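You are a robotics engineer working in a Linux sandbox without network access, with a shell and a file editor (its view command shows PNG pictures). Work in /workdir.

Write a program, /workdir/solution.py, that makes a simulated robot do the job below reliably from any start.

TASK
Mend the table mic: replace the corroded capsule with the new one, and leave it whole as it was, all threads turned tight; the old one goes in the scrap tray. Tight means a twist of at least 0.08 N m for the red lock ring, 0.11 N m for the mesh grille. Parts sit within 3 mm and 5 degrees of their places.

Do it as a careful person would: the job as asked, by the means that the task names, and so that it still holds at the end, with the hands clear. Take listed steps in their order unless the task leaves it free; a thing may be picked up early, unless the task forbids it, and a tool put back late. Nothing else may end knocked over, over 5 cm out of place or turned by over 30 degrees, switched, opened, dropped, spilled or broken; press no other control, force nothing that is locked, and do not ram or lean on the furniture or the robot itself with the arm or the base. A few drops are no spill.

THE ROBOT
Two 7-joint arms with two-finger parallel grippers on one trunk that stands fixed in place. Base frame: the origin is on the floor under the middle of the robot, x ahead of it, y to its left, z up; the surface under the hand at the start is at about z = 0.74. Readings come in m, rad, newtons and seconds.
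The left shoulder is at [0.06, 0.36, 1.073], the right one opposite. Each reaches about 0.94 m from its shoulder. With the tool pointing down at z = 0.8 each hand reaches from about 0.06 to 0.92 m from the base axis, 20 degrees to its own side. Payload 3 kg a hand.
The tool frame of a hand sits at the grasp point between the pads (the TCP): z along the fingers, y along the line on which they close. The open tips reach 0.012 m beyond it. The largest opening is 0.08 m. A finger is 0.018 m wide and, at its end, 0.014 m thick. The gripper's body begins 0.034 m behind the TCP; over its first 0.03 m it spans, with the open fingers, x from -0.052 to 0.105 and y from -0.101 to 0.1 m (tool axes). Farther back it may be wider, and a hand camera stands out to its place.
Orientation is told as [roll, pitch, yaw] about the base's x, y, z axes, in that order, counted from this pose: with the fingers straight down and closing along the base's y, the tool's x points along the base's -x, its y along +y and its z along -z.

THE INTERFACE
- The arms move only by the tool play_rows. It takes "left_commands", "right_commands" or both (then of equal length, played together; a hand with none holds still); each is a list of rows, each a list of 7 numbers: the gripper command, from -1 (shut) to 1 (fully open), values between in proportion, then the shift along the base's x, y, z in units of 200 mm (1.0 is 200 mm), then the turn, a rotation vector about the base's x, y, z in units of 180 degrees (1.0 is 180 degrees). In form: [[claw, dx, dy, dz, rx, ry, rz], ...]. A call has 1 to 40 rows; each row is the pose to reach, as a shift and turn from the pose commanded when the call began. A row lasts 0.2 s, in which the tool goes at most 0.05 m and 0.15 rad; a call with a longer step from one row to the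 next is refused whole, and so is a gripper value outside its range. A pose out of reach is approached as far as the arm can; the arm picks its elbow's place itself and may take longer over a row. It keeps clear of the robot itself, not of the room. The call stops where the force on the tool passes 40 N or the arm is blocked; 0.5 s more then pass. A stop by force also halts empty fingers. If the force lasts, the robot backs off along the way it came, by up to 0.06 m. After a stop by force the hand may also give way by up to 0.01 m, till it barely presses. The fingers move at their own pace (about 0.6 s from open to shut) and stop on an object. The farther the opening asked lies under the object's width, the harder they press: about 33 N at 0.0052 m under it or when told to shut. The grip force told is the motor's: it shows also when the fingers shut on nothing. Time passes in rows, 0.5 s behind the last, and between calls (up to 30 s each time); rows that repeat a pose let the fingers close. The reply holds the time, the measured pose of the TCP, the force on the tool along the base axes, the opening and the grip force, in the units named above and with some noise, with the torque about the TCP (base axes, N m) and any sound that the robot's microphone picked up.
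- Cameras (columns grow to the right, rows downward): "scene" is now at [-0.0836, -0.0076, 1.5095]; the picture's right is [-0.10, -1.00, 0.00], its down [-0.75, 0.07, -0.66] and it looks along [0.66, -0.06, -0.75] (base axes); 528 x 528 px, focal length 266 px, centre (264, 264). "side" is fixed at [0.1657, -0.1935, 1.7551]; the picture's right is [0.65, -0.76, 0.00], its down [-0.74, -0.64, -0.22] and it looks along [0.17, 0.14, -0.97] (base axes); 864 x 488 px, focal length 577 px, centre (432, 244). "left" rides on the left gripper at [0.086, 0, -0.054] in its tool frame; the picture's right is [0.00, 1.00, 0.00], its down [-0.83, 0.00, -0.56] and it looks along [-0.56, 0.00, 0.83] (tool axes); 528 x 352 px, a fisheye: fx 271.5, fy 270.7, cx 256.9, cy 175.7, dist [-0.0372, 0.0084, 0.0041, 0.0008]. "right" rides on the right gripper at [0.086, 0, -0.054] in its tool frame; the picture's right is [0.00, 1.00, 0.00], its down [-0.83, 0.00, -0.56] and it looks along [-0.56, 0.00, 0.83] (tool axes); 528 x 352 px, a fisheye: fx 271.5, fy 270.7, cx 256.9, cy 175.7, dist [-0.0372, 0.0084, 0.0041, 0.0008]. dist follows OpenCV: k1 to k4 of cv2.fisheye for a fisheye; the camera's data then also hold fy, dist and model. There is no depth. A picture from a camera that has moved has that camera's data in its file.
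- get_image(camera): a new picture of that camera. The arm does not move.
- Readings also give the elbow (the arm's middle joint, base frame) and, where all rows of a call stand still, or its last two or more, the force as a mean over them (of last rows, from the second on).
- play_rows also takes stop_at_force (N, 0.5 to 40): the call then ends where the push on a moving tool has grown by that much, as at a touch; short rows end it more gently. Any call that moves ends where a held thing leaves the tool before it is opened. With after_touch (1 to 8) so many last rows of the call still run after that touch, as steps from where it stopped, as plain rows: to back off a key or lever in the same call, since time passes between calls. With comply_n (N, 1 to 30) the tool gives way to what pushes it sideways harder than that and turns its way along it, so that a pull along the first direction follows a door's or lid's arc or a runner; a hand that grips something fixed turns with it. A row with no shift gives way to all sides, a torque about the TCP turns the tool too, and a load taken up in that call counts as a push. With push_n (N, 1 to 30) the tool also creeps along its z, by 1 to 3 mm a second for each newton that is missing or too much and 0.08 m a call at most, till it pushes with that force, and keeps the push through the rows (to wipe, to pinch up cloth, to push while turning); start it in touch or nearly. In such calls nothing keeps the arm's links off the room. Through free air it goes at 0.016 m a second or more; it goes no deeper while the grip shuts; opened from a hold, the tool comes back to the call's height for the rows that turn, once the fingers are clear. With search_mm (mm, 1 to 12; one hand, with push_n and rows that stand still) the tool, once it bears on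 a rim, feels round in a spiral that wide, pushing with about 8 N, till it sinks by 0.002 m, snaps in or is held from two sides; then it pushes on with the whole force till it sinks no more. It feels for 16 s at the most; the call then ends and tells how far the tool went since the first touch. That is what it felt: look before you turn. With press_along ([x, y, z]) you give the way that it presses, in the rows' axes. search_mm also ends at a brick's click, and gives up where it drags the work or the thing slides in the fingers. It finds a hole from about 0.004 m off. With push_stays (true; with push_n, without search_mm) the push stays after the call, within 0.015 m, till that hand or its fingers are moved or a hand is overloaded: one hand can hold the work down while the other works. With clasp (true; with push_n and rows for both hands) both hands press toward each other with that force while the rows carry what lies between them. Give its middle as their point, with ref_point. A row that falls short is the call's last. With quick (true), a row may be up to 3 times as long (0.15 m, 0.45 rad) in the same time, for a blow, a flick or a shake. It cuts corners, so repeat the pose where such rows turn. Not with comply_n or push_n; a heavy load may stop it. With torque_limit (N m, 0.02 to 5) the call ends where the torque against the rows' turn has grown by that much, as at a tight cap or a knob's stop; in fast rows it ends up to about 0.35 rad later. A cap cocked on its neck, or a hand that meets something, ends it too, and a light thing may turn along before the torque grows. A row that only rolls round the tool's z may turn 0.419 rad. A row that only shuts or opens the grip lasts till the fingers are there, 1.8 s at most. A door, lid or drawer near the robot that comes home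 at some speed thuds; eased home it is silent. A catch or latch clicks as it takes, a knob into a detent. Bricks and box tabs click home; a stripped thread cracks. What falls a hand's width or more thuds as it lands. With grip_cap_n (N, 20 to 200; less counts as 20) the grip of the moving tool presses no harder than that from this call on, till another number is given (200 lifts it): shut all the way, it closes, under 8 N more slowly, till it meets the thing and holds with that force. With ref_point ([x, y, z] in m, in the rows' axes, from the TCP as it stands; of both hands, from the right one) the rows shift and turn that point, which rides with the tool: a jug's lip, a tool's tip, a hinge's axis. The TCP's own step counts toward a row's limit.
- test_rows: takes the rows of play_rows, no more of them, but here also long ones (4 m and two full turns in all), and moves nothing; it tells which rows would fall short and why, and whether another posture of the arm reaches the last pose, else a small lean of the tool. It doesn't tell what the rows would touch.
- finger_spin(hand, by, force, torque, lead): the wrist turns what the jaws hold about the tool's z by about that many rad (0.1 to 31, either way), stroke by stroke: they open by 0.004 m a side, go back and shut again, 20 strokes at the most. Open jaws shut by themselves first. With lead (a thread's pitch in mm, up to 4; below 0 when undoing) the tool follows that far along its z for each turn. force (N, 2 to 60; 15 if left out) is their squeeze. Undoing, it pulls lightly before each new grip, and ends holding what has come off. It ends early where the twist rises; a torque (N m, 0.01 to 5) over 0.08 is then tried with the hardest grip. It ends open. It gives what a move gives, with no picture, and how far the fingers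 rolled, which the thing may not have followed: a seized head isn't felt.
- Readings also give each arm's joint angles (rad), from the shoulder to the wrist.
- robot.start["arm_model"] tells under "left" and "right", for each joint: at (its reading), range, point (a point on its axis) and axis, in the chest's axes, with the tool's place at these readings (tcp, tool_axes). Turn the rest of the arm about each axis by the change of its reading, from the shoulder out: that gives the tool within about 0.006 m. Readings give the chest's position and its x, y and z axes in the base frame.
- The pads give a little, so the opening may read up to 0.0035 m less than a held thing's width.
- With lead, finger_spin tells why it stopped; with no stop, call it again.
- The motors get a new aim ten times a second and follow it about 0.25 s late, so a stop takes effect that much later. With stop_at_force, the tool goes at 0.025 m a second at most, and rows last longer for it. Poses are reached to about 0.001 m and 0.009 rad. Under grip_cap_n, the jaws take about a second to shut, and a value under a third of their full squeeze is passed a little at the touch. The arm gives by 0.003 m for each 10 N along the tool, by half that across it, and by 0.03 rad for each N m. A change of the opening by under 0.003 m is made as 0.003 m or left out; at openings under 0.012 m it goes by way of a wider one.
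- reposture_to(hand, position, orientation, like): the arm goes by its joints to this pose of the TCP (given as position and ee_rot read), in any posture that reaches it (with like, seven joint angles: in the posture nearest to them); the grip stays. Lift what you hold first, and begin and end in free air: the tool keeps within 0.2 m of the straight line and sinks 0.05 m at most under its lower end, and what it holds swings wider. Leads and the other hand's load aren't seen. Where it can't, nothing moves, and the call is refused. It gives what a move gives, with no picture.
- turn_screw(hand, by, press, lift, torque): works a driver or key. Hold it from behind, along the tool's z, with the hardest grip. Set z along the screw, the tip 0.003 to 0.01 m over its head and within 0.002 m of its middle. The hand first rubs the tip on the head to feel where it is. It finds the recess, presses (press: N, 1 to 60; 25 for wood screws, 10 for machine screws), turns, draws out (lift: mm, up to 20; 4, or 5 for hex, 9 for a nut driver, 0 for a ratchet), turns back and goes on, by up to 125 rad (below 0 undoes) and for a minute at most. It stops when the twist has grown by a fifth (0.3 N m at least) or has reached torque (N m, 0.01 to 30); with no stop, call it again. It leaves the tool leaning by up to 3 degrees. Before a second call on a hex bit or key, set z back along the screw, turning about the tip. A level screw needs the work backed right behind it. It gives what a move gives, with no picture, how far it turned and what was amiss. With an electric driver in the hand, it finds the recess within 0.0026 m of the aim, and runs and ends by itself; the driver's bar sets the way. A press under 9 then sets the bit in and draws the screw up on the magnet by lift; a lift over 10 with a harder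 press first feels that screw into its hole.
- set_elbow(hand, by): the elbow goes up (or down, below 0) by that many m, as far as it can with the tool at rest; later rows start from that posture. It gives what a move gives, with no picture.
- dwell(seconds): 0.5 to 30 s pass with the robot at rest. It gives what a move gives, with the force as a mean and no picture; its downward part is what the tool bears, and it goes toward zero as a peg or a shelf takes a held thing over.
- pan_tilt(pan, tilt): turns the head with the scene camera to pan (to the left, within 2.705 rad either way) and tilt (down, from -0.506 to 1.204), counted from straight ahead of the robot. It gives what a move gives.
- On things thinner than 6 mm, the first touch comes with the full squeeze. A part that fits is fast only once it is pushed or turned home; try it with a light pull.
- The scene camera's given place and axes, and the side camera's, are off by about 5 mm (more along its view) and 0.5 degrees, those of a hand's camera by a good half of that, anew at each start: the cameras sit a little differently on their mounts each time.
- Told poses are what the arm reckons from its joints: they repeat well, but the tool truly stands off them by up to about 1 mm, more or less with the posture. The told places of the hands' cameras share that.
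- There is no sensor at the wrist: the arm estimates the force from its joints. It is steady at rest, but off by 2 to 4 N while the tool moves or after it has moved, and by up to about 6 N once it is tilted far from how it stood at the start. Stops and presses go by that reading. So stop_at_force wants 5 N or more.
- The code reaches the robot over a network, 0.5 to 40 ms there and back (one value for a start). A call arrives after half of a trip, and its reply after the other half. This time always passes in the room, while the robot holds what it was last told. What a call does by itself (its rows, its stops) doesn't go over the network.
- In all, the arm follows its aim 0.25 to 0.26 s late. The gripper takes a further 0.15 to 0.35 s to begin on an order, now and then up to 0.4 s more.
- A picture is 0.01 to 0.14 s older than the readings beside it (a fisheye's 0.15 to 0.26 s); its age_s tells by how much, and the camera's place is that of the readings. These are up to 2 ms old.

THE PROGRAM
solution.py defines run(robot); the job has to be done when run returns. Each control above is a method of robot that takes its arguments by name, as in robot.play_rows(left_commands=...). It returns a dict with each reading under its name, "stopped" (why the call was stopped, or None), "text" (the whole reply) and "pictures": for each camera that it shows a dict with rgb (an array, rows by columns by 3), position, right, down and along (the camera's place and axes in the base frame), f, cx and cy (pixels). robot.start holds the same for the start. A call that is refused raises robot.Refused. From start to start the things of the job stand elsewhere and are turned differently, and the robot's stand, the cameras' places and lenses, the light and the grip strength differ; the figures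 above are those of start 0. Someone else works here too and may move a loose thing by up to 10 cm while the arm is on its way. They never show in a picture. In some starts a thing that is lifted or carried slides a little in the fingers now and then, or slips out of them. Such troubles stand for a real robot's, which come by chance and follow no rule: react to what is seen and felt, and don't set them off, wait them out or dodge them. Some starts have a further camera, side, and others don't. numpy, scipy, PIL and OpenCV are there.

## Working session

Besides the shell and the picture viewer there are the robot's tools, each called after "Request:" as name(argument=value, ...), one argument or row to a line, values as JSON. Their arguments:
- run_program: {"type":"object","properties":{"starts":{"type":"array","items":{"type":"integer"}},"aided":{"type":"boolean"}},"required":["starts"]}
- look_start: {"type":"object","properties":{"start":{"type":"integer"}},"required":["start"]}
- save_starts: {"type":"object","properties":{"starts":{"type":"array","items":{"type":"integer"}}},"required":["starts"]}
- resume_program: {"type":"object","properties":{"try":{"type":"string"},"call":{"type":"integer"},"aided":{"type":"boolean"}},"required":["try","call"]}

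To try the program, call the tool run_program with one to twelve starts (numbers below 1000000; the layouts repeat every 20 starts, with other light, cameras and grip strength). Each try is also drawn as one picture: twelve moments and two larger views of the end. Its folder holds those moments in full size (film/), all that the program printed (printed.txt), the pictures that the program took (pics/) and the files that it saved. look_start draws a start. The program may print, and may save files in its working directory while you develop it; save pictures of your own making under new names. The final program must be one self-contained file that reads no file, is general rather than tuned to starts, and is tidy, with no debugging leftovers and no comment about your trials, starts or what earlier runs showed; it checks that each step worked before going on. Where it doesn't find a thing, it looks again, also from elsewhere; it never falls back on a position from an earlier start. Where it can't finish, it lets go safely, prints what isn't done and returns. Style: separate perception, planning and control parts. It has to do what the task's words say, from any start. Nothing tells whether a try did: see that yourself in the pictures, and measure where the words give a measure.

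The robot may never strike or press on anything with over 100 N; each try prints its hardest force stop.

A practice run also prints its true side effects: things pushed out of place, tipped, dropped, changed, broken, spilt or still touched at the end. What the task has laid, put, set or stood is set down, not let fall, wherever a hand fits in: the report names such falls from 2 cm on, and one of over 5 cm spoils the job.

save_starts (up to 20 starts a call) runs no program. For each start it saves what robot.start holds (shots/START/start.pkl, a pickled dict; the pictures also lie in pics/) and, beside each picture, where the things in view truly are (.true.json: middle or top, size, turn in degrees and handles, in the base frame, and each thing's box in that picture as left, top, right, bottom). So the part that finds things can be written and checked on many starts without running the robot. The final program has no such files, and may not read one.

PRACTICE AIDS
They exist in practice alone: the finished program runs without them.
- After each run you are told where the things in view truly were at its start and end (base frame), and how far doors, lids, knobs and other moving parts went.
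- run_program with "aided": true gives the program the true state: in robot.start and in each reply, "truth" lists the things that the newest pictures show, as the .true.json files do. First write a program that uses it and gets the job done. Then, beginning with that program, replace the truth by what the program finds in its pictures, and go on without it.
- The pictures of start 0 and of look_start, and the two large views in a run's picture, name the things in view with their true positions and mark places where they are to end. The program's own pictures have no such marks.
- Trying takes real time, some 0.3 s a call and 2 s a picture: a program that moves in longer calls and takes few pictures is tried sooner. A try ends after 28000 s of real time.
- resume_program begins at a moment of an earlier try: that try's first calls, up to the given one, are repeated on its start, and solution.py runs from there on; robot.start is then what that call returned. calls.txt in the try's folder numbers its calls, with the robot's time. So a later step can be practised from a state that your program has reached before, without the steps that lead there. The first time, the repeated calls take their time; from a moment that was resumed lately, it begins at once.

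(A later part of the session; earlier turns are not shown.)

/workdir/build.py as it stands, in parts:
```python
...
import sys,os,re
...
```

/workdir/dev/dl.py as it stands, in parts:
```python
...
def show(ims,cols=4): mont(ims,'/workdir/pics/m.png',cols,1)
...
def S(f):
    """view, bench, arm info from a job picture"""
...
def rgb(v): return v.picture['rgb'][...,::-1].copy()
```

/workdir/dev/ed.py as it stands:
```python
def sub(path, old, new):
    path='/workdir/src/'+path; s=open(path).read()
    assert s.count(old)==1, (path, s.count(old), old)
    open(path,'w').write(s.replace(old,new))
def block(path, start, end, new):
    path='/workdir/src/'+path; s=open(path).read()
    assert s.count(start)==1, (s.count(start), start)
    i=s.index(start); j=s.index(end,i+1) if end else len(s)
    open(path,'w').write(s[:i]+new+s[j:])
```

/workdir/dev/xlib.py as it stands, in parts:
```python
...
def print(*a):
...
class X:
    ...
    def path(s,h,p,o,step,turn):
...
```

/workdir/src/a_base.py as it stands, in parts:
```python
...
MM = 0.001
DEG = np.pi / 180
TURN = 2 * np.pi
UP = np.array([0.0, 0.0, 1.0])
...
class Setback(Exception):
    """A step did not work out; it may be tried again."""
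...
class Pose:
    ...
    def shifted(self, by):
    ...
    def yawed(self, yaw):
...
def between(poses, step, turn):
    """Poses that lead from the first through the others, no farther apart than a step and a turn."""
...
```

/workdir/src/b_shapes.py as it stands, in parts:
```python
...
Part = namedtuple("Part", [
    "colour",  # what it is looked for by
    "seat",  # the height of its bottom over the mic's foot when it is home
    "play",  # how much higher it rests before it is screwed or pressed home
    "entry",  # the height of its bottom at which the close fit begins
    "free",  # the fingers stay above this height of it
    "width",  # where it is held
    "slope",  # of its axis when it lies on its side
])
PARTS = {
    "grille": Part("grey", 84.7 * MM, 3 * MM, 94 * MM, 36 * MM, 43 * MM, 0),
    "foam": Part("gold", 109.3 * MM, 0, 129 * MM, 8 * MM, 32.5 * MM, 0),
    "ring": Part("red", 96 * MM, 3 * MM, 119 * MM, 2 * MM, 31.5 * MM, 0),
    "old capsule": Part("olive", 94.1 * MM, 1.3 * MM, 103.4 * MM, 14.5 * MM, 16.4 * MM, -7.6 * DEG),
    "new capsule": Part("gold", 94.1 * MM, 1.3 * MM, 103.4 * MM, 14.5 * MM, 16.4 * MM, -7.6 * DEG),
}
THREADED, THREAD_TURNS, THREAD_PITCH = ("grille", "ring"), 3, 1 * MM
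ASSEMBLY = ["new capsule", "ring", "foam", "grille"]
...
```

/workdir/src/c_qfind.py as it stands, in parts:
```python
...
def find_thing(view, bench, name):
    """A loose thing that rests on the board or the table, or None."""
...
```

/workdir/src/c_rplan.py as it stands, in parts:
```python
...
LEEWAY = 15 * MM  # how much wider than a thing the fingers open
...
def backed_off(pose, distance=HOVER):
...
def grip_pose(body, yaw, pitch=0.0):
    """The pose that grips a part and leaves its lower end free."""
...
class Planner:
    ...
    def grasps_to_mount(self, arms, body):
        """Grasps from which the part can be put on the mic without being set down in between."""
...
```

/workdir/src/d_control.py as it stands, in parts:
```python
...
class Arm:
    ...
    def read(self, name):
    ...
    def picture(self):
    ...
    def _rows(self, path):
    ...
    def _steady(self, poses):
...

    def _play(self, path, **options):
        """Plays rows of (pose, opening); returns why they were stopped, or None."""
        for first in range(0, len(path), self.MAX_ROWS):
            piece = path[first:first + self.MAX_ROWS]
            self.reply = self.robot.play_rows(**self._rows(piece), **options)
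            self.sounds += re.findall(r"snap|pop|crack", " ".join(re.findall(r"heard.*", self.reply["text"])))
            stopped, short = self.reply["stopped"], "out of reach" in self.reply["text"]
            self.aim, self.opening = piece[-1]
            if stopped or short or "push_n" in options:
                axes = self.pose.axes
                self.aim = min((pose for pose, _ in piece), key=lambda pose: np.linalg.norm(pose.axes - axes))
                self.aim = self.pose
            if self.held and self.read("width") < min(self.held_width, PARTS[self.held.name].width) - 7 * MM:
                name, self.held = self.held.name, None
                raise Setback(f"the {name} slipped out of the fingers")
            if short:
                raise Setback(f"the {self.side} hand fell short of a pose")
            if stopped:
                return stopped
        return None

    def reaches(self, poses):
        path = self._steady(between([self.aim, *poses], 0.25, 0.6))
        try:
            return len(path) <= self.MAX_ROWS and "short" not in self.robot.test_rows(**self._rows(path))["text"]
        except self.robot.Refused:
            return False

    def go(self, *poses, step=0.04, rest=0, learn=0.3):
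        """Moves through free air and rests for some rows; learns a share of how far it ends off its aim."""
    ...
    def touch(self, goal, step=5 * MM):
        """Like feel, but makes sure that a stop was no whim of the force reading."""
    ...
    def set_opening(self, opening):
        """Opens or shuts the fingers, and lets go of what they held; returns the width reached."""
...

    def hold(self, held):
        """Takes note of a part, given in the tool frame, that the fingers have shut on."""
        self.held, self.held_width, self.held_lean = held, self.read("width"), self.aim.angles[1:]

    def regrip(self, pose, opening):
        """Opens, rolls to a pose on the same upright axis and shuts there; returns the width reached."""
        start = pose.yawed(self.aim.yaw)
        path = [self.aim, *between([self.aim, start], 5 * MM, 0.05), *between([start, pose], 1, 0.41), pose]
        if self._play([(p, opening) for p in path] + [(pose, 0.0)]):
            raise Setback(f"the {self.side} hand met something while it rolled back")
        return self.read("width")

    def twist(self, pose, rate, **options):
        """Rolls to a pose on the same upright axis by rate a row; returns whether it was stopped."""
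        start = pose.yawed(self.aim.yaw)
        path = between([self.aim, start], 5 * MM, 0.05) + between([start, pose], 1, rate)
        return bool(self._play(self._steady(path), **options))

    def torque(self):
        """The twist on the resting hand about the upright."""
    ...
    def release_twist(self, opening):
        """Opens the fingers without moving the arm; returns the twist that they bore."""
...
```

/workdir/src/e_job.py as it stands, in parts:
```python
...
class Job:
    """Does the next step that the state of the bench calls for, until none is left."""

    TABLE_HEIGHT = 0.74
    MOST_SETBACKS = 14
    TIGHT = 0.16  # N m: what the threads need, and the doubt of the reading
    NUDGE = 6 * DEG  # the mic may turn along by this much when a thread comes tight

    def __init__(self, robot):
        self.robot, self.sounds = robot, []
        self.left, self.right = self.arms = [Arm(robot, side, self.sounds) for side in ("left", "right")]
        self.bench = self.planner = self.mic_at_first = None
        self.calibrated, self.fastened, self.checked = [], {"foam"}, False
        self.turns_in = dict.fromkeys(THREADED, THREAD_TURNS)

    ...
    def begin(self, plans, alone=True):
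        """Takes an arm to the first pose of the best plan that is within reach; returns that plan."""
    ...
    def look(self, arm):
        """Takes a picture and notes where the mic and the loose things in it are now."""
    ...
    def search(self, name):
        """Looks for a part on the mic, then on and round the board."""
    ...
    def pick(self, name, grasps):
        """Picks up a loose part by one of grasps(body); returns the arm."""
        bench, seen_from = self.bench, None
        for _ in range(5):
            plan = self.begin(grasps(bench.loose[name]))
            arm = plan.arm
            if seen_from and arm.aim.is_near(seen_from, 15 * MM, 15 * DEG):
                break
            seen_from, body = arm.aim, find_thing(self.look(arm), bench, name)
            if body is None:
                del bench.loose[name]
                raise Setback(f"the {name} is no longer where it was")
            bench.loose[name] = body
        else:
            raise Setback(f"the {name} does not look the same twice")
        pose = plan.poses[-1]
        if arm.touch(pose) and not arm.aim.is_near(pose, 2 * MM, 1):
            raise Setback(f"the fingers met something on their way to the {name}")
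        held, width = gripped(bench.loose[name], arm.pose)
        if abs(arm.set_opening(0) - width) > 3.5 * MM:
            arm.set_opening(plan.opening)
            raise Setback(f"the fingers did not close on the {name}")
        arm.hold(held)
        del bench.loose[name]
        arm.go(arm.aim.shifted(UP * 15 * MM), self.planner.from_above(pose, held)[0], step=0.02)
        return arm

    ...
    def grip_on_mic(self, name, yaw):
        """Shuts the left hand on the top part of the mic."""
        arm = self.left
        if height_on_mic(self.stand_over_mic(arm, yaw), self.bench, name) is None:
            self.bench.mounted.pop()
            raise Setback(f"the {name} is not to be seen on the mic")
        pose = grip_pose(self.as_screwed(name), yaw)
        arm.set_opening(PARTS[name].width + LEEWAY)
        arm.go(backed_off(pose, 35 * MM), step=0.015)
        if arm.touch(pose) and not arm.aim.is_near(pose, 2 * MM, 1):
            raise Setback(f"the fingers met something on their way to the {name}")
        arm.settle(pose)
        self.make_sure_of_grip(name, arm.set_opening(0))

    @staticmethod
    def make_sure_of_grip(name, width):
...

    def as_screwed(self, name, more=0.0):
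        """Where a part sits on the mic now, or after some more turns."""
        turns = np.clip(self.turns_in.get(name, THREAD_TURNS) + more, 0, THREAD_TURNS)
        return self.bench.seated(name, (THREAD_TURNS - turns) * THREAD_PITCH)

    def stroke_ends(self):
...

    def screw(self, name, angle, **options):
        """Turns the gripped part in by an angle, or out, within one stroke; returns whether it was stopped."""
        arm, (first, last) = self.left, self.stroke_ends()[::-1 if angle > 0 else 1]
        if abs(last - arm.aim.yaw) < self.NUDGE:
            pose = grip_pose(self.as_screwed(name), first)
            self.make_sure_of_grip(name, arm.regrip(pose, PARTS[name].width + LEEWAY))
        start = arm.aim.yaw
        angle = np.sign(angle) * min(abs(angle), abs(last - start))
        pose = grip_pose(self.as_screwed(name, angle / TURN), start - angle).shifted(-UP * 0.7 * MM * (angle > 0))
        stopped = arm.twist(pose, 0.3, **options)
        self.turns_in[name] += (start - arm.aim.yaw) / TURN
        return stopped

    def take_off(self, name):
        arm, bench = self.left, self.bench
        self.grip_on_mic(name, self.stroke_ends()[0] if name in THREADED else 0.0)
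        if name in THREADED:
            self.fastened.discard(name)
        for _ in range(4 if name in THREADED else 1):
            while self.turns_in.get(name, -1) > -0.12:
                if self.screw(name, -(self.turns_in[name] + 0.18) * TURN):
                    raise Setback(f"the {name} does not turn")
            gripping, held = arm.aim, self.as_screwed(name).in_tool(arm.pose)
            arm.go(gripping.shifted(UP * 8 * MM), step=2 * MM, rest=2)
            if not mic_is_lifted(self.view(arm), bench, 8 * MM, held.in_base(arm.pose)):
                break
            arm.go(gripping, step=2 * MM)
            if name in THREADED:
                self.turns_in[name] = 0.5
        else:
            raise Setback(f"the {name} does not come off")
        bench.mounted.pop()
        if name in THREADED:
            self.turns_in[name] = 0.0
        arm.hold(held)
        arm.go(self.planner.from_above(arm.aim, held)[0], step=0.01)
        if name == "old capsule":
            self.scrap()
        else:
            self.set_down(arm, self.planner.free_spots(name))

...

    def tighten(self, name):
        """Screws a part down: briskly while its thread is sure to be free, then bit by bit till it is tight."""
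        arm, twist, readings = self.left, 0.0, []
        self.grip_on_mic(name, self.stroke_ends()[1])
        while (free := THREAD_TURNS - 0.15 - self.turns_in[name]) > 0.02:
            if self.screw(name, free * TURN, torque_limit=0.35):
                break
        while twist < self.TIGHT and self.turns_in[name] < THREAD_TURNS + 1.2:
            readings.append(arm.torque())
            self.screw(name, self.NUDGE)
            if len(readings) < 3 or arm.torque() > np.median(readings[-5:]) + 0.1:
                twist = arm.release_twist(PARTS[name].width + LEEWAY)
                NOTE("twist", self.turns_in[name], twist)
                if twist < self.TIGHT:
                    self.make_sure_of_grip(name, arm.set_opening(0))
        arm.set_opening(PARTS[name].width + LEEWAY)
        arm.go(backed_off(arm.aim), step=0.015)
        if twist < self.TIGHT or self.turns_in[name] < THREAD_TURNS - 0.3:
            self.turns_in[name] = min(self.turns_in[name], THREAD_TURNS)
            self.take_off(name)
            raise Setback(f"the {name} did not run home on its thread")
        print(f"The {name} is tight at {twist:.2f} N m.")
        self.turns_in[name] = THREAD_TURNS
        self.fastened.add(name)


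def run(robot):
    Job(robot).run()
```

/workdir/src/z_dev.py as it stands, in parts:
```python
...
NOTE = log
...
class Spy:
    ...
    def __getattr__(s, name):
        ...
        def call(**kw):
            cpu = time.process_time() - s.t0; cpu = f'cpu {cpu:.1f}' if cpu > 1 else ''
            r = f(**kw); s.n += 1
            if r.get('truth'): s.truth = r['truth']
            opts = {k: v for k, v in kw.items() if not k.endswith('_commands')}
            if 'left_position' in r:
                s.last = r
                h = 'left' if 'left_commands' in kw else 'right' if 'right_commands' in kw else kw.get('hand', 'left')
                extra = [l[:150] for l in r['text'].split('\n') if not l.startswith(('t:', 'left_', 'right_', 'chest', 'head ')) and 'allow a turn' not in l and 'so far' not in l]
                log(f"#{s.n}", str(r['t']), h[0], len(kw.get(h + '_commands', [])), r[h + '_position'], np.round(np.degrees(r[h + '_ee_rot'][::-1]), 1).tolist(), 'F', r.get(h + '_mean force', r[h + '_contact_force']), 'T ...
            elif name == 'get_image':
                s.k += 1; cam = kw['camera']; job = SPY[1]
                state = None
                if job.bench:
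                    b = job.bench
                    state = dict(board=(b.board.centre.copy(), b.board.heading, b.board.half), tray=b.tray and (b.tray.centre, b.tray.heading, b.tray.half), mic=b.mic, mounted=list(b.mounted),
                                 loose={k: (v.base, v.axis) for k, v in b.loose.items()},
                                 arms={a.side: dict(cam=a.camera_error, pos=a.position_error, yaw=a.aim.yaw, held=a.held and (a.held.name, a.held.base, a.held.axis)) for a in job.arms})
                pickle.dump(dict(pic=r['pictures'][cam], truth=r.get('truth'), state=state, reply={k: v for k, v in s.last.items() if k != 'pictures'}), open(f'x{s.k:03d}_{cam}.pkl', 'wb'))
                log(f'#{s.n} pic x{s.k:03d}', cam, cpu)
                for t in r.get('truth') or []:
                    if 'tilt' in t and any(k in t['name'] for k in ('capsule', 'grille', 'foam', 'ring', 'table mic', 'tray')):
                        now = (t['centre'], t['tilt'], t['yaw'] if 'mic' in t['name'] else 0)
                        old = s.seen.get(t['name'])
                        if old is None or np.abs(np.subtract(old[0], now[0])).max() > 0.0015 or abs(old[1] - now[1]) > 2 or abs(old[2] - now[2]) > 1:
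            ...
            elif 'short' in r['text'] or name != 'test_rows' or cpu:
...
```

View /workdir/pics/m.png

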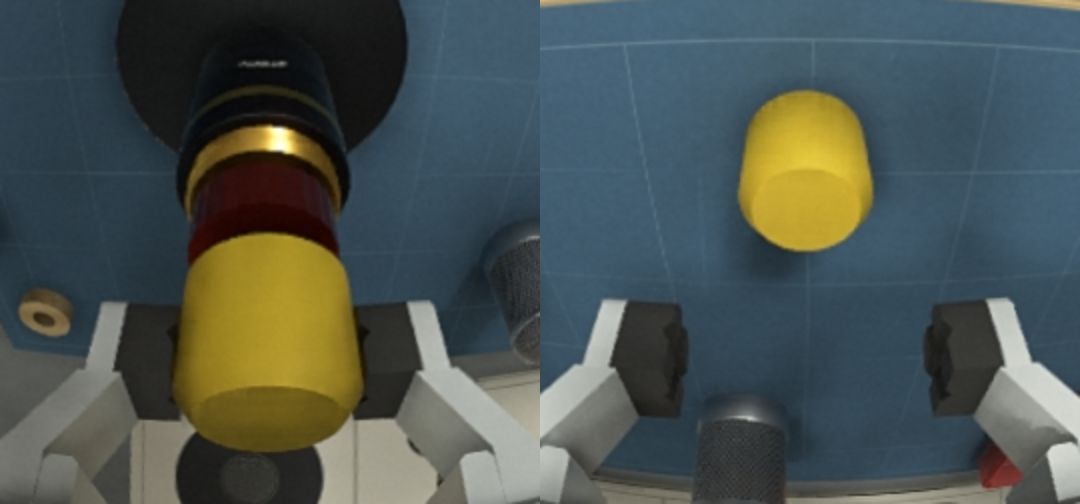

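```bash
cd /workdir && sed -i "s/'w', str(r\[h + '_width'\]),/'w', str(r[h + '_width']), 'g', str(r[h + '_gripper_force']),/" src/z_dev.py && cat > dev/res2.py <<'EOF'
RESUME='/workdir/runs/017_start102/state0284.pkl'
def PATCH(job):
    def run():
        bench=job.bench; arm=job.left
        plan=job.begin(job.planner.grasps_to_mount([arm],bench.loose['foam']))
        bench.loose['foam']=find_thing(job.look(arm),bench,'foam')
        plan=job.begin(job.planner.grasps_to_mount([arm],bench.loose['foam']))
        arm.touch(plan.poses[-1])
        for o in (33,30,27,24,0,45,29):
            arm.set_opening(o*MM); job.robot.dwell(seconds=0.5); arm.picture()
        arm.go(arm.aim.shifted(UP*0.03),step=0.02,rest=2); arm.picture()
        arm.go(arm.aim.shifted(-UP*0.029),step=0.02,rest=2); arm.set_opening(45*MM)
        arm.set_opening(0); arm.go(arm.aim.shifted(UP*0.03),step=0.02,rest=2); arm.picture()
        arm.go(arm.aim.shifted(-UP*0.02),step=0.02,rest=2)
        arm._play([(arm.aim.shifted(UP*0.002*i),0.018+0.003*i) for i in range(10)]); arm.picture()
    job.run=run
EOF
python3 build.py dev dev/res2.py; grep -n "^28[3-5] " runs/017_start102/calls.txt
```

```text
dev 1844 lines
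283:283 474.3 s play_rows
284:284 475.6 s play_rows
285:285 475.6 s test_rows
```

Request:
resume_program(
  try="017_start102",
  call=284,
  aided=true,
)

```text
start 102: the program crashed; ended at 500 s after 29 calls; force stops 0; side effects: mic foam is still touched; picture: runs/018_start102/film.png
truly, at the start (base frame, m): new capsule middle [0.414, -0.297, 0.76], turned 146.0 degrees; mesh grille middle [0.32, -0.145, 0.868], turned -90.0 degrees; scrap tray top [0.475, 0.185, 0.753], turned -90.0 degrees; blue project board middle [0.38, -0.025, 0.75], turned -90.0 degrees; scrap tray middle [0.475, 0.185, 0.76], turned -90.0 degrees; table mic middle [0.32, -0.145, 0.8], turned -90.0 degrees; microphone leaflet middle [0.675, -0.025, 0.873], turned -90.0 degrees
truly, at the end (base frame, m): yellow foam liner middle [0.27, 0.023, 0.777], turned -89.0 degrees; new capsule middle [0.324, -0.14, 0.86], turned -57.0 degrees; red lock ring middle [0.324, -0.14, 0.852], turned -135.0 degrees; mesh grille middle [0.431, -0.005, 0.783], turned -140.0 degrees; corroded capsule middle [0.473, 0.193, 0.771], turned -87.0 degrees; scrap tray top [0.475, 0.185, 0.753], turned -90.0 degrees; blue project board middle [0.38, -0.025, 0.75], turned -90.0 degrees; table mic middle [0.324, -0.14, 0.8], turned -93.0 degrees; scrap tray middle [0.475, 0.185, 0.76], turned -90.0 degrees; microphone leaflet middle [0.675, -0.025, 0.873], turned -90.0 degrees; cooler cool button middle [0.648, -0.7, 0.76], slid to -0.0 (shut 0.0, open 0.001); cooler speed button middle [0.618, -0.731, 0.76], slid to -0.0 (shut 0.0, open 0.001); cooler swing button middle [0.677, -0.669, 0.76], slid to -0.0 (shut 0.0, open 0.001)
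truly, parts that move: cooler cool button slides from 0 (shut) to 1 (open) mm: -0 at the start, -0 to -0 on the way, -0 at the end; cooler speed button slides from 0 (shut) to 1 (open) mm: -0 at the start, -0 to -0 on the way, -0 at the end; cooler swing button slides from 0 (shut) to 1 (open) mm: -0 at the start, -0 to -0 on the way, -0 at the end
Traceback (most recent call last):
  File "solution.py", line 1825, in run
    job.run()
    ~~~~~~~^^
  File "solution.py", line 1839, in run
    arm.go(arm.aim.shifted(UP*0.03),step=0.02,rest=2); arm.picture()
    ~~~~~~^^^^^^^^^^^^^^^^^^^^^^^^^^^^^^^^^^^^^^^^^^^
  File "solution.py", line 1203, in go
    raise Setback(f"the {self.side} hand was {stopped}")
<run_path>.Setback: the left hand was stopped in row 1 (left hand): the held thing left the tool; the commanded pose is now the measured one
```

```bash
cd /workdir && grep "^#\|T " runs/018_start102/log.txt | cut -c1-250; cat > /tmp/v.py <<'EOF'
import sys; sys.path.insert(0,'/workdir/dev')
from dl import *
ims=[]
for k in range(40,48):
    try: v,B=S('018_start102/x%03d'%k)
    except Exception: continue
    ims.append(cv2.resize(rgb(v)[170:352,150:370],None,fx=1.4,fy=1.4))
show(ims,4)
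EOF
python3 /tmp/v.py
```

```text
#286 478.3 l 11 [0.27, 0.0238, 0.825] [-179.8, 0.1, -0.1] F [-0.21, 0.11, 0.95] Tz 0.15 w 0.0469 g 0.1   
#287 479.0 l 1 [0.27, 0.0238, 0.825] [-179.8, 0.1, -0.1] F [-0.22, 0.43, 1.21] Tz 0.13 w 0.0469 g 0.1   
#288 pic x039 left 
      T yellow foam liner [0.271, 0.022, 0.764] yaw -90.0 tilt 0
      T new capsule [0.324, -0.14, 0.86] yaw -57.0 tilt 0
      T red lock ring [0.324, -0.14, 0.852] yaw -135.0 tilt 0
      T mesh grille [0.431, -0.005, 0.783] yaw -140.0 tilt 0
      T corroded capsule [0.473, 0.193, 0.771] yaw -87.0 tilt 0
      T table mic [0.324, -0.14, 0.8] yaw -93.0 tilt 0
      T scrap tray [0.475, 0.185, 0.76] yaw -90.0 tilt 0
#290 480.8 l 3 [0.2709, 0.0226, 0.825] [-179.8, 0.1, -0.1] F [-0.7, 0.22, 0.25] Tz 0.11 w 0.0469 g 0.1   
#291 483.7 l 12 [0.2713, 0.0235, 0.7696] [179.7, 0.1, -0.2] F [-2.1, 0.1, 1.8] Tz 0.05 w 0.0469 g 0.0 {'stop_at_force': 7.0}  
#292 484.8 l 1 [0.2713, 0.0235, 0.7695] [179.7, 0.0, -0.2] F [-2.0, 0.17, 1.56] Tz 0.06 w 0.0329 g 0.0   
#293 485.9 l 0 [0.2713, 0.0235, 0.7695] [179.7, 0.0, -0.2] F [-1.98, 0.31, 1.44] Tz 0.05 w 0.0331 g 0.8 {'seconds': 0.5}  
#294 pic x040 left 
#295 486.9 l 1 [0.2713, 0.0235, 0.7695] [179.7, 0.0, -0.2] F [-2.0, 0.32, 1.48] Tz 0.06 w 0.0287 g 1.9  ['stopped in row 1 (left hand): the held thing left the tool; the commanded pose is now the measured one'] 
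#296 487.9 l 0 [0.2713, 0.0235, 0.7695] [179.7, 0.0, -0.2] F [-1.98, 0.31, 1.48] Tz 0.07 w 0.0287 g 2.5 {'seconds': 0.5}  
#297 pic x041 left 
#298 489.0 l 1 [0.2713, 0.0235, 0.7695] [179.7, 0.0, -0.2] F [-1.96, 0.3, 1.43] Tz 0.05 w 0.0268 g 3.2  ['stopped in row 1 (left hand): the held thing left the tool; the commanded pose is now the measured one'] 
#299 490.0 l 0 [0.2713, 0.0235, 0.7695] [179.7, 0.0, -0.2] F [-1.95, 0.31, 1.42] Tz 0.05 w 0.0268 g 3.8 {'seconds': 0.5}  
#300 pic x042 left 
#301 491.6 l 1 [0.2713, 0.0235, 0.7695] [179.7, 0.0, -0.2] F [-1.96, 0.31, 1.44] Tz 0.06 w 0.0239 g 1.5  ['stopped in row 1 (left hand): the held thing left the tool; the commanded pose is now the measured one'] 
#302 492.6 l 0 [0.2713, 0.0235, 0.7695] [179.7, 0.0, -0.2] F [-1.96, 0.31, 1.43] Tz 0.05 w 0.0251 g 5.1 {'seconds': 0.5}  
#303 pic x043 left 
#304 494.0 l 1 [0.2713, 0.0235, 0.7696] [179.7, 0.0, -0.2] F [-1.97, 0.33, 1.49] Tz 0.05 w 0.0184 g 31.9   
#305 495.0 l 0 [0.2713, 0.0235, 0.7696] [179.7, 0.0, -0.2] F [-1.96, 0.33, 1.45] Tz 0.06 w 0.0184 g 31.3 {'seconds': 0.5}  
#306 pic x044 left 
#307 496.1 l 1 [0.2713, 0.0235, 0.7696] [179.7, 0.0, -0.2] F [-1.96, 0.34, 1.44] Tz 0.05 w 0.0445 g 0.0   
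#308 497.1 l 0 [0.2713, 0.0235, 0.7696] [179.7, 0.0, -0.2] F [-1.96, 0.35, 1.45] Tz 0.05 w 0.0445 g 0.1 {'seconds': 0.5}  
#309 pic x045 left 
      T yellow foam liner [0.271, 0.024, 0.764] yaw -89.0 tilt 0
#310 498.2 l 1 [0.2713, 0.0235, 0.7696] [179.7, 0.0, -0.2] F [-1.96, 0.36, 1.44] Tz 0.05 w 0.0291 g 1.9   
#311 499.2 l 0 [0.2713, 0.0235, 0.7696] [179.7, 0.0, -0.2] F [-1.95, 0.34, 1.43] Tz 0.06 w 0.0291 g 2.0 {'seconds': 0.5}  
#312 pic x046 left 
#313 499.8 l 4 [0.2713, 0.0237, 0.7818] [179.7, 0.1, -0.1] F [-0.8, 0.4, -0.3] Tz -0.15 w 0.0291 g 1.8  ['stopped in row 1 (left hand): the held thing left the tool; the commanded pose is now the measured one'] 
```

View /workdir/pics/m.png

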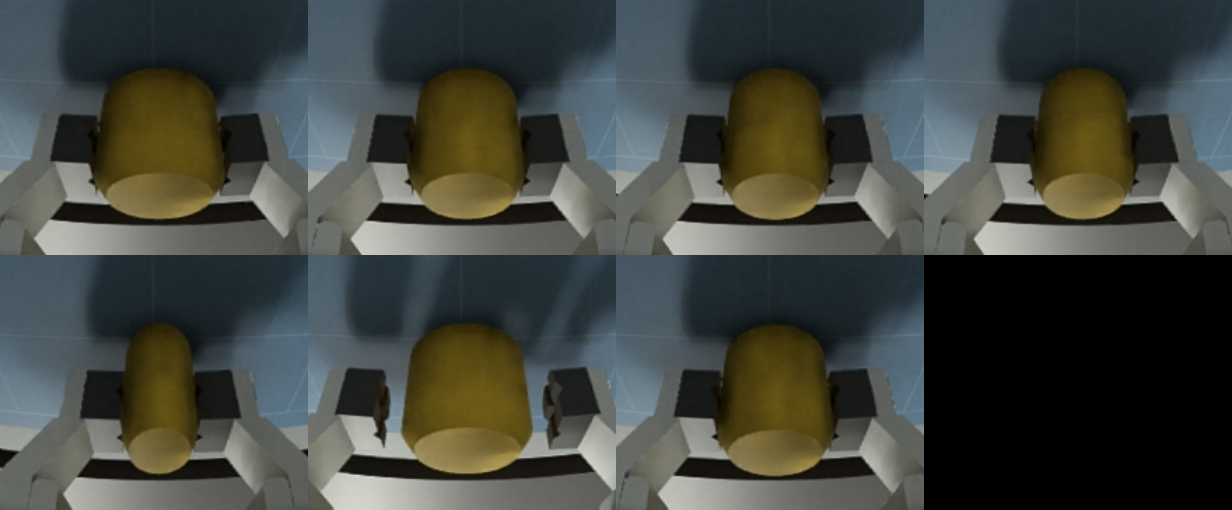

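```bash
cd /workdir && cat > /tmp/e.py <<'EOF'
import sys; sys.path.insert(0,'/workdir/dev')
from ed import *
sub('b_shapes.py','''    "slope",  # of its axis when it lies on its side
''','''    "slope",  # of its axis when it lies on its side
    "squash",  # for a soft part, how far it is squeezed; the fingers shut all the way on the others
''')
block('b_shapes.py','PARTS = {','THREADED,','''PARTS = {
    "grille": Part("grey", 84.7 * MM, 3 * MM, 94 * MM, 36 * MM, 43 * MM, 0, None),
    "foam": Part("gold", 109.3 * MM, 0, 129 * MM, 8 * MM, 32.5 * MM, 0, 2 * MM),
    "ring": Part("red", 96 * MM, 3 * MM, 119 * MM, 2 * MM, 31.5 * MM, 0, None),
    "old capsule": Part("olive", 94.1 * MM, 1.3 * MM, 103.4 * MM, 14.5 * MM, 16.4 * MM, -7.6 * DEG, None),
    "new capsule": Part("gold", 94.1 * MM, 1.3 * MM, 103.4 * MM, 14.5 * MM, 16.4 * MM, -7.6 * DEG, None),
}
''')
block('d_control.py','    def _play(','    def reaches(','''    def _play(self, path, **options):
        """Plays rows of (pose, opening); returns why they were stopped, or None."""
        while path:
            piece = path[:self.MAX_ROWS]
            self.reply = self.robot.play_rows(**self._rows(piece), **options)
            self.sounds += re.findall(r"snap|pop|crack", " ".join(re.findall(r"heard.*", self.reply["text"])))
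            stopped, short = self.reply["stopped"], "out of reach" in self.reply["text"]
            self.aim, self.opening = piece[-1]
            if stopped or short:
                axes = self.pose.axes
                self.aim = min((pose for pose, _ in piece), key=lambda pose: np.linalg.norm(pose.axes - axes))
                self.aim = self.pose
            if self.held and not self.feels(self.held.name, self.held_width):
                name, self.held = self.held.name, None
                raise Setback(f"the {name} slipped out of the fingers")
            if short:
                raise Setback(f"the {self.side} hand fell short of a pose")
            if stopped and "left the tool" not in stopped:
                return stopped
            path = path[int(re.search(r"row (\\d+)", stopped)[1]) if stopped else len(piece):]
        return None

''')
sub('d_control.py','''    def hold(self, held):''','''    def feels(self, name, width):
        """Whether the fingers bear on something as wide as a part."""
        doubt = 3.5 * MM + (PARTS[name].squash or 0)
        return abs(self.read("width") - width) < doubt and self.read("gripper_force") > 0.5

    def shut_on(self, name, width=None):
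        """Grips a part, gently if it is soft, and makes sure that it is there."""
        part, before = PARTS[name], self.opening
        width = width or part.width
        self.set_opening(width - part.squash if part.squash else 0)
        if part.squash:
            self._play(self._steady([self.aim] * 2))
        if not self.feels(name, width):
            self.set_opening(before)
            raise Setback(f"the fingers did not close on the {name}")

    def hold(self, held):''')
block('d_control.py','    def regrip(','    def twist(','''    def roll_back(self, pose, opening):
        """Opens, and rolls to a pose on the same upright axis."""
        start = pose.yawed(self.aim.yaw)
        path = [self.aim, *between([self.aim, start], 5 * MM, 0.05), *between([start, pose], 1, 0.41)]
        if self._play([(p, opening) for p in path]):
            raise Setback(f"the {self.side} hand met something while it rolled back")

''')
J='e_job.py'
sub(J,'''        if abs(arm.set_opening(0) - width) > 3.5 * MM:
            arm.set_opening(plan.opening)
            raise Setback(f"the fingers did not close on the {name}")
''','''        arm.shut_on(name, width)
''')
block(J,'        self.make_sure_of_grip(name, arm.set_opening(0))\n\n    @static','    def as_screwed','''        arm.shut_on(name)

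''')
block(J,'    def screw(','    def take_off(','''    def screw(self, name, angle, **options):
        """Turns the gripped part in by an angle, or out, within one stroke; returns whether it was stopped."""
        arm, (first, last) = self.left, self.stroke_ends()[::-1 if angle > 0 else 1]
        if abs(last - arm.aim.yaw) < self.NUDGE:
            arm.roll_back(grip_pose(self.as_screwed(name), first), PARTS[name].width + LEEWAY)
            arm.shut_on(name)
        start = arm.aim.yaw
        angle = np.sign(angle) * min(abs(angle), abs(last - start))
        pose = grip_pose(self.as_screwed(name, angle / TURN), start - angle).shifted(-UP * 0.7 * MM * (angle > 0))
        stopped = arm.twist(pose, 0.3, **options)
        self.turns_in[name] += (start - arm.aim.yaw) / TURN
        return stopped

''')
block(J,'    def tighten(','def run(robot)','''    def tighten(self, name):
        """Screws a part down: briskly while its thread is sure to be free, then bit by bit till it is tight."""
        arm, opening = self.left, PARTS[name].width + LEEWAY
        self.grip_on_mic(name, self.stroke_ends()[1])
        while (free := THREAD_TURNS - 0.12 - self.turns_in[name]) > 0.02:
            if self.screw(name, free * TURN, torque_limit=0.35):
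                break
        readings, twists = [arm.torque()], [0.0, 0.0]
        while self.turns_in[name] < THREAD_TURNS + 1.2:
            self.bench.mic = np.r_[arm.pose.position[:2], self.bench.mic[2]]
            self.screw(name, self.NUDGE)
            due = abs(self.turns_in[name] - THREAD_TURNS) < 0.03
            if not due and twists[-1] < self.TIGHT and arm.torque() < np.median(readings[-5:]) + 0.1:
                readings.append(arm.torque())
                twists.append(0.0)
                continue
            twists.append(arm.release_twist(opening))
            NOTE("twist", self.turns_in[name], twists[-1])
            if max(twists[-1] - self.TWIST_DOUBT, min(twists[-2:])) > self.TIGHT:
                break
            readings.append(arm.torque())
            arm.shut_on(name)
        arm.set_opening(opening)
        arm.go(backed_off(arm.aim), step=0.015)
        turns, self.turns_in[name] = self.turns_in[name], min(self.turns_in[name], THREAD_TURNS)
        if not THREAD_TURNS - 0.3 < turns < THREAD_TURNS + 1.2:
            self.take_off(name)
            raise Setback(f"the {name} did not run home on its thread")
        print(f"The {name} is tight at {max(twists[-2:]):.2f} N m.")
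        self.turns_in[name] = THREAD_TURNS
        self.fastened.add(name)


''')
sub(J,'''    TIGHT = 0.16  # N m: what the threads need, and the doubt of the reading
''','''    TIGHT, TWIST_DOUBT = 0.13, 0.08  # N m: a little more than the threads need; what one reading may be off
''')
sub(J,'NUDGE = 6 * DEG','NUDGE = 5 * DEG')
EOF
python3 /tmp/e.py; grep -n "make_sure\|regrip" src/*.py; cat > dev/res2.py <<'EOF'
RESUME='/workdir/runs/017_start102/state0284.pkl'
EOF
python3 build.py dev dev/res2.py
```

```text
dev 1846 lines
```

Request:
resume_program(
  try="017_start102",
  call=284,
  aided=true,
)

```text
start 102: the program ran to its end; ended at 654 s after 111 calls; force stops 0; side effects: none; picture: runs/019_start102/film.png
truly, at the start (base frame, m): new capsule middle [0.414, -0.297, 0.76], turned 146.0 degrees; mesh grille middle [0.32, -0.145, 0.868], turned -90.0 degrees; scrap tray top [0.475, 0.185, 0.753], turned -90.0 degrees; blue project board middle [0.38, -0.025, 0.75], turned -90.0 degrees; scrap tray middle [0.475, 0.185, 0.76], turned -90.0 degrees; table mic middle [0.32, -0.145, 0.8], turned -90.0 degrees; microphone leaflet middle [0.675, -0.025, 0.873], turned -90.0 degrees
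truly, at the end (base frame, m): yellow foam liner middle [0.324, -0.139, 0.874], turned 91.0 degrees; mesh grille middle [0.323, -0.14, 0.868], turned -141.0 degrees; corroded capsule middle [0.473, 0.193, 0.771], turned -87.0 degrees; scrap tray top [0.475, 0.185, 0.753], turned -90.0 degrees; teal band t-shirt middle [0.627, 0.569, 0.776], its own corners (two of the hem, then the upper outer ends) [[0.623, 0.648, 0.745], [0.631, 0.576, 0.745], [0.529, 0.52, 0.745], [0.704, 0.624, 0.745]], the middle of its top edge [0.604, 0.485, 0.749], 21% lying open; shirt basket middle [0.618, 0.572, 0.785], turned 180.0 degrees; cooler cool button middle [0.648, -0.7, 0.76], slid to -0.0 (shut 0.0, open 0.001); cooler speed button middle [0.618, -0.731, 0.76], slid to -0.0 (shut 0.0, open 0.001); cooler swing button middle [0.677, -0.669, 0.76], slid to -0.0 (shut 0.0, open 0.001)
truly, parts that move: cooler cool button slides from 0 (shut) to 1 (open) mm: -0 at the start, -0 to -0 on the way, -0 at the end; cooler speed button slides from 0 (shut) to 1 (open) mm: -0 at the start, -0 to -0 on the way, -0 at the end; cooler swing button slides from 0 (shut) to 1 (open) mm: -0 at the start, -0 to -0 on the way, -0 at the end
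The grille is tight at 0.23 N m.
The mic is mended.
```

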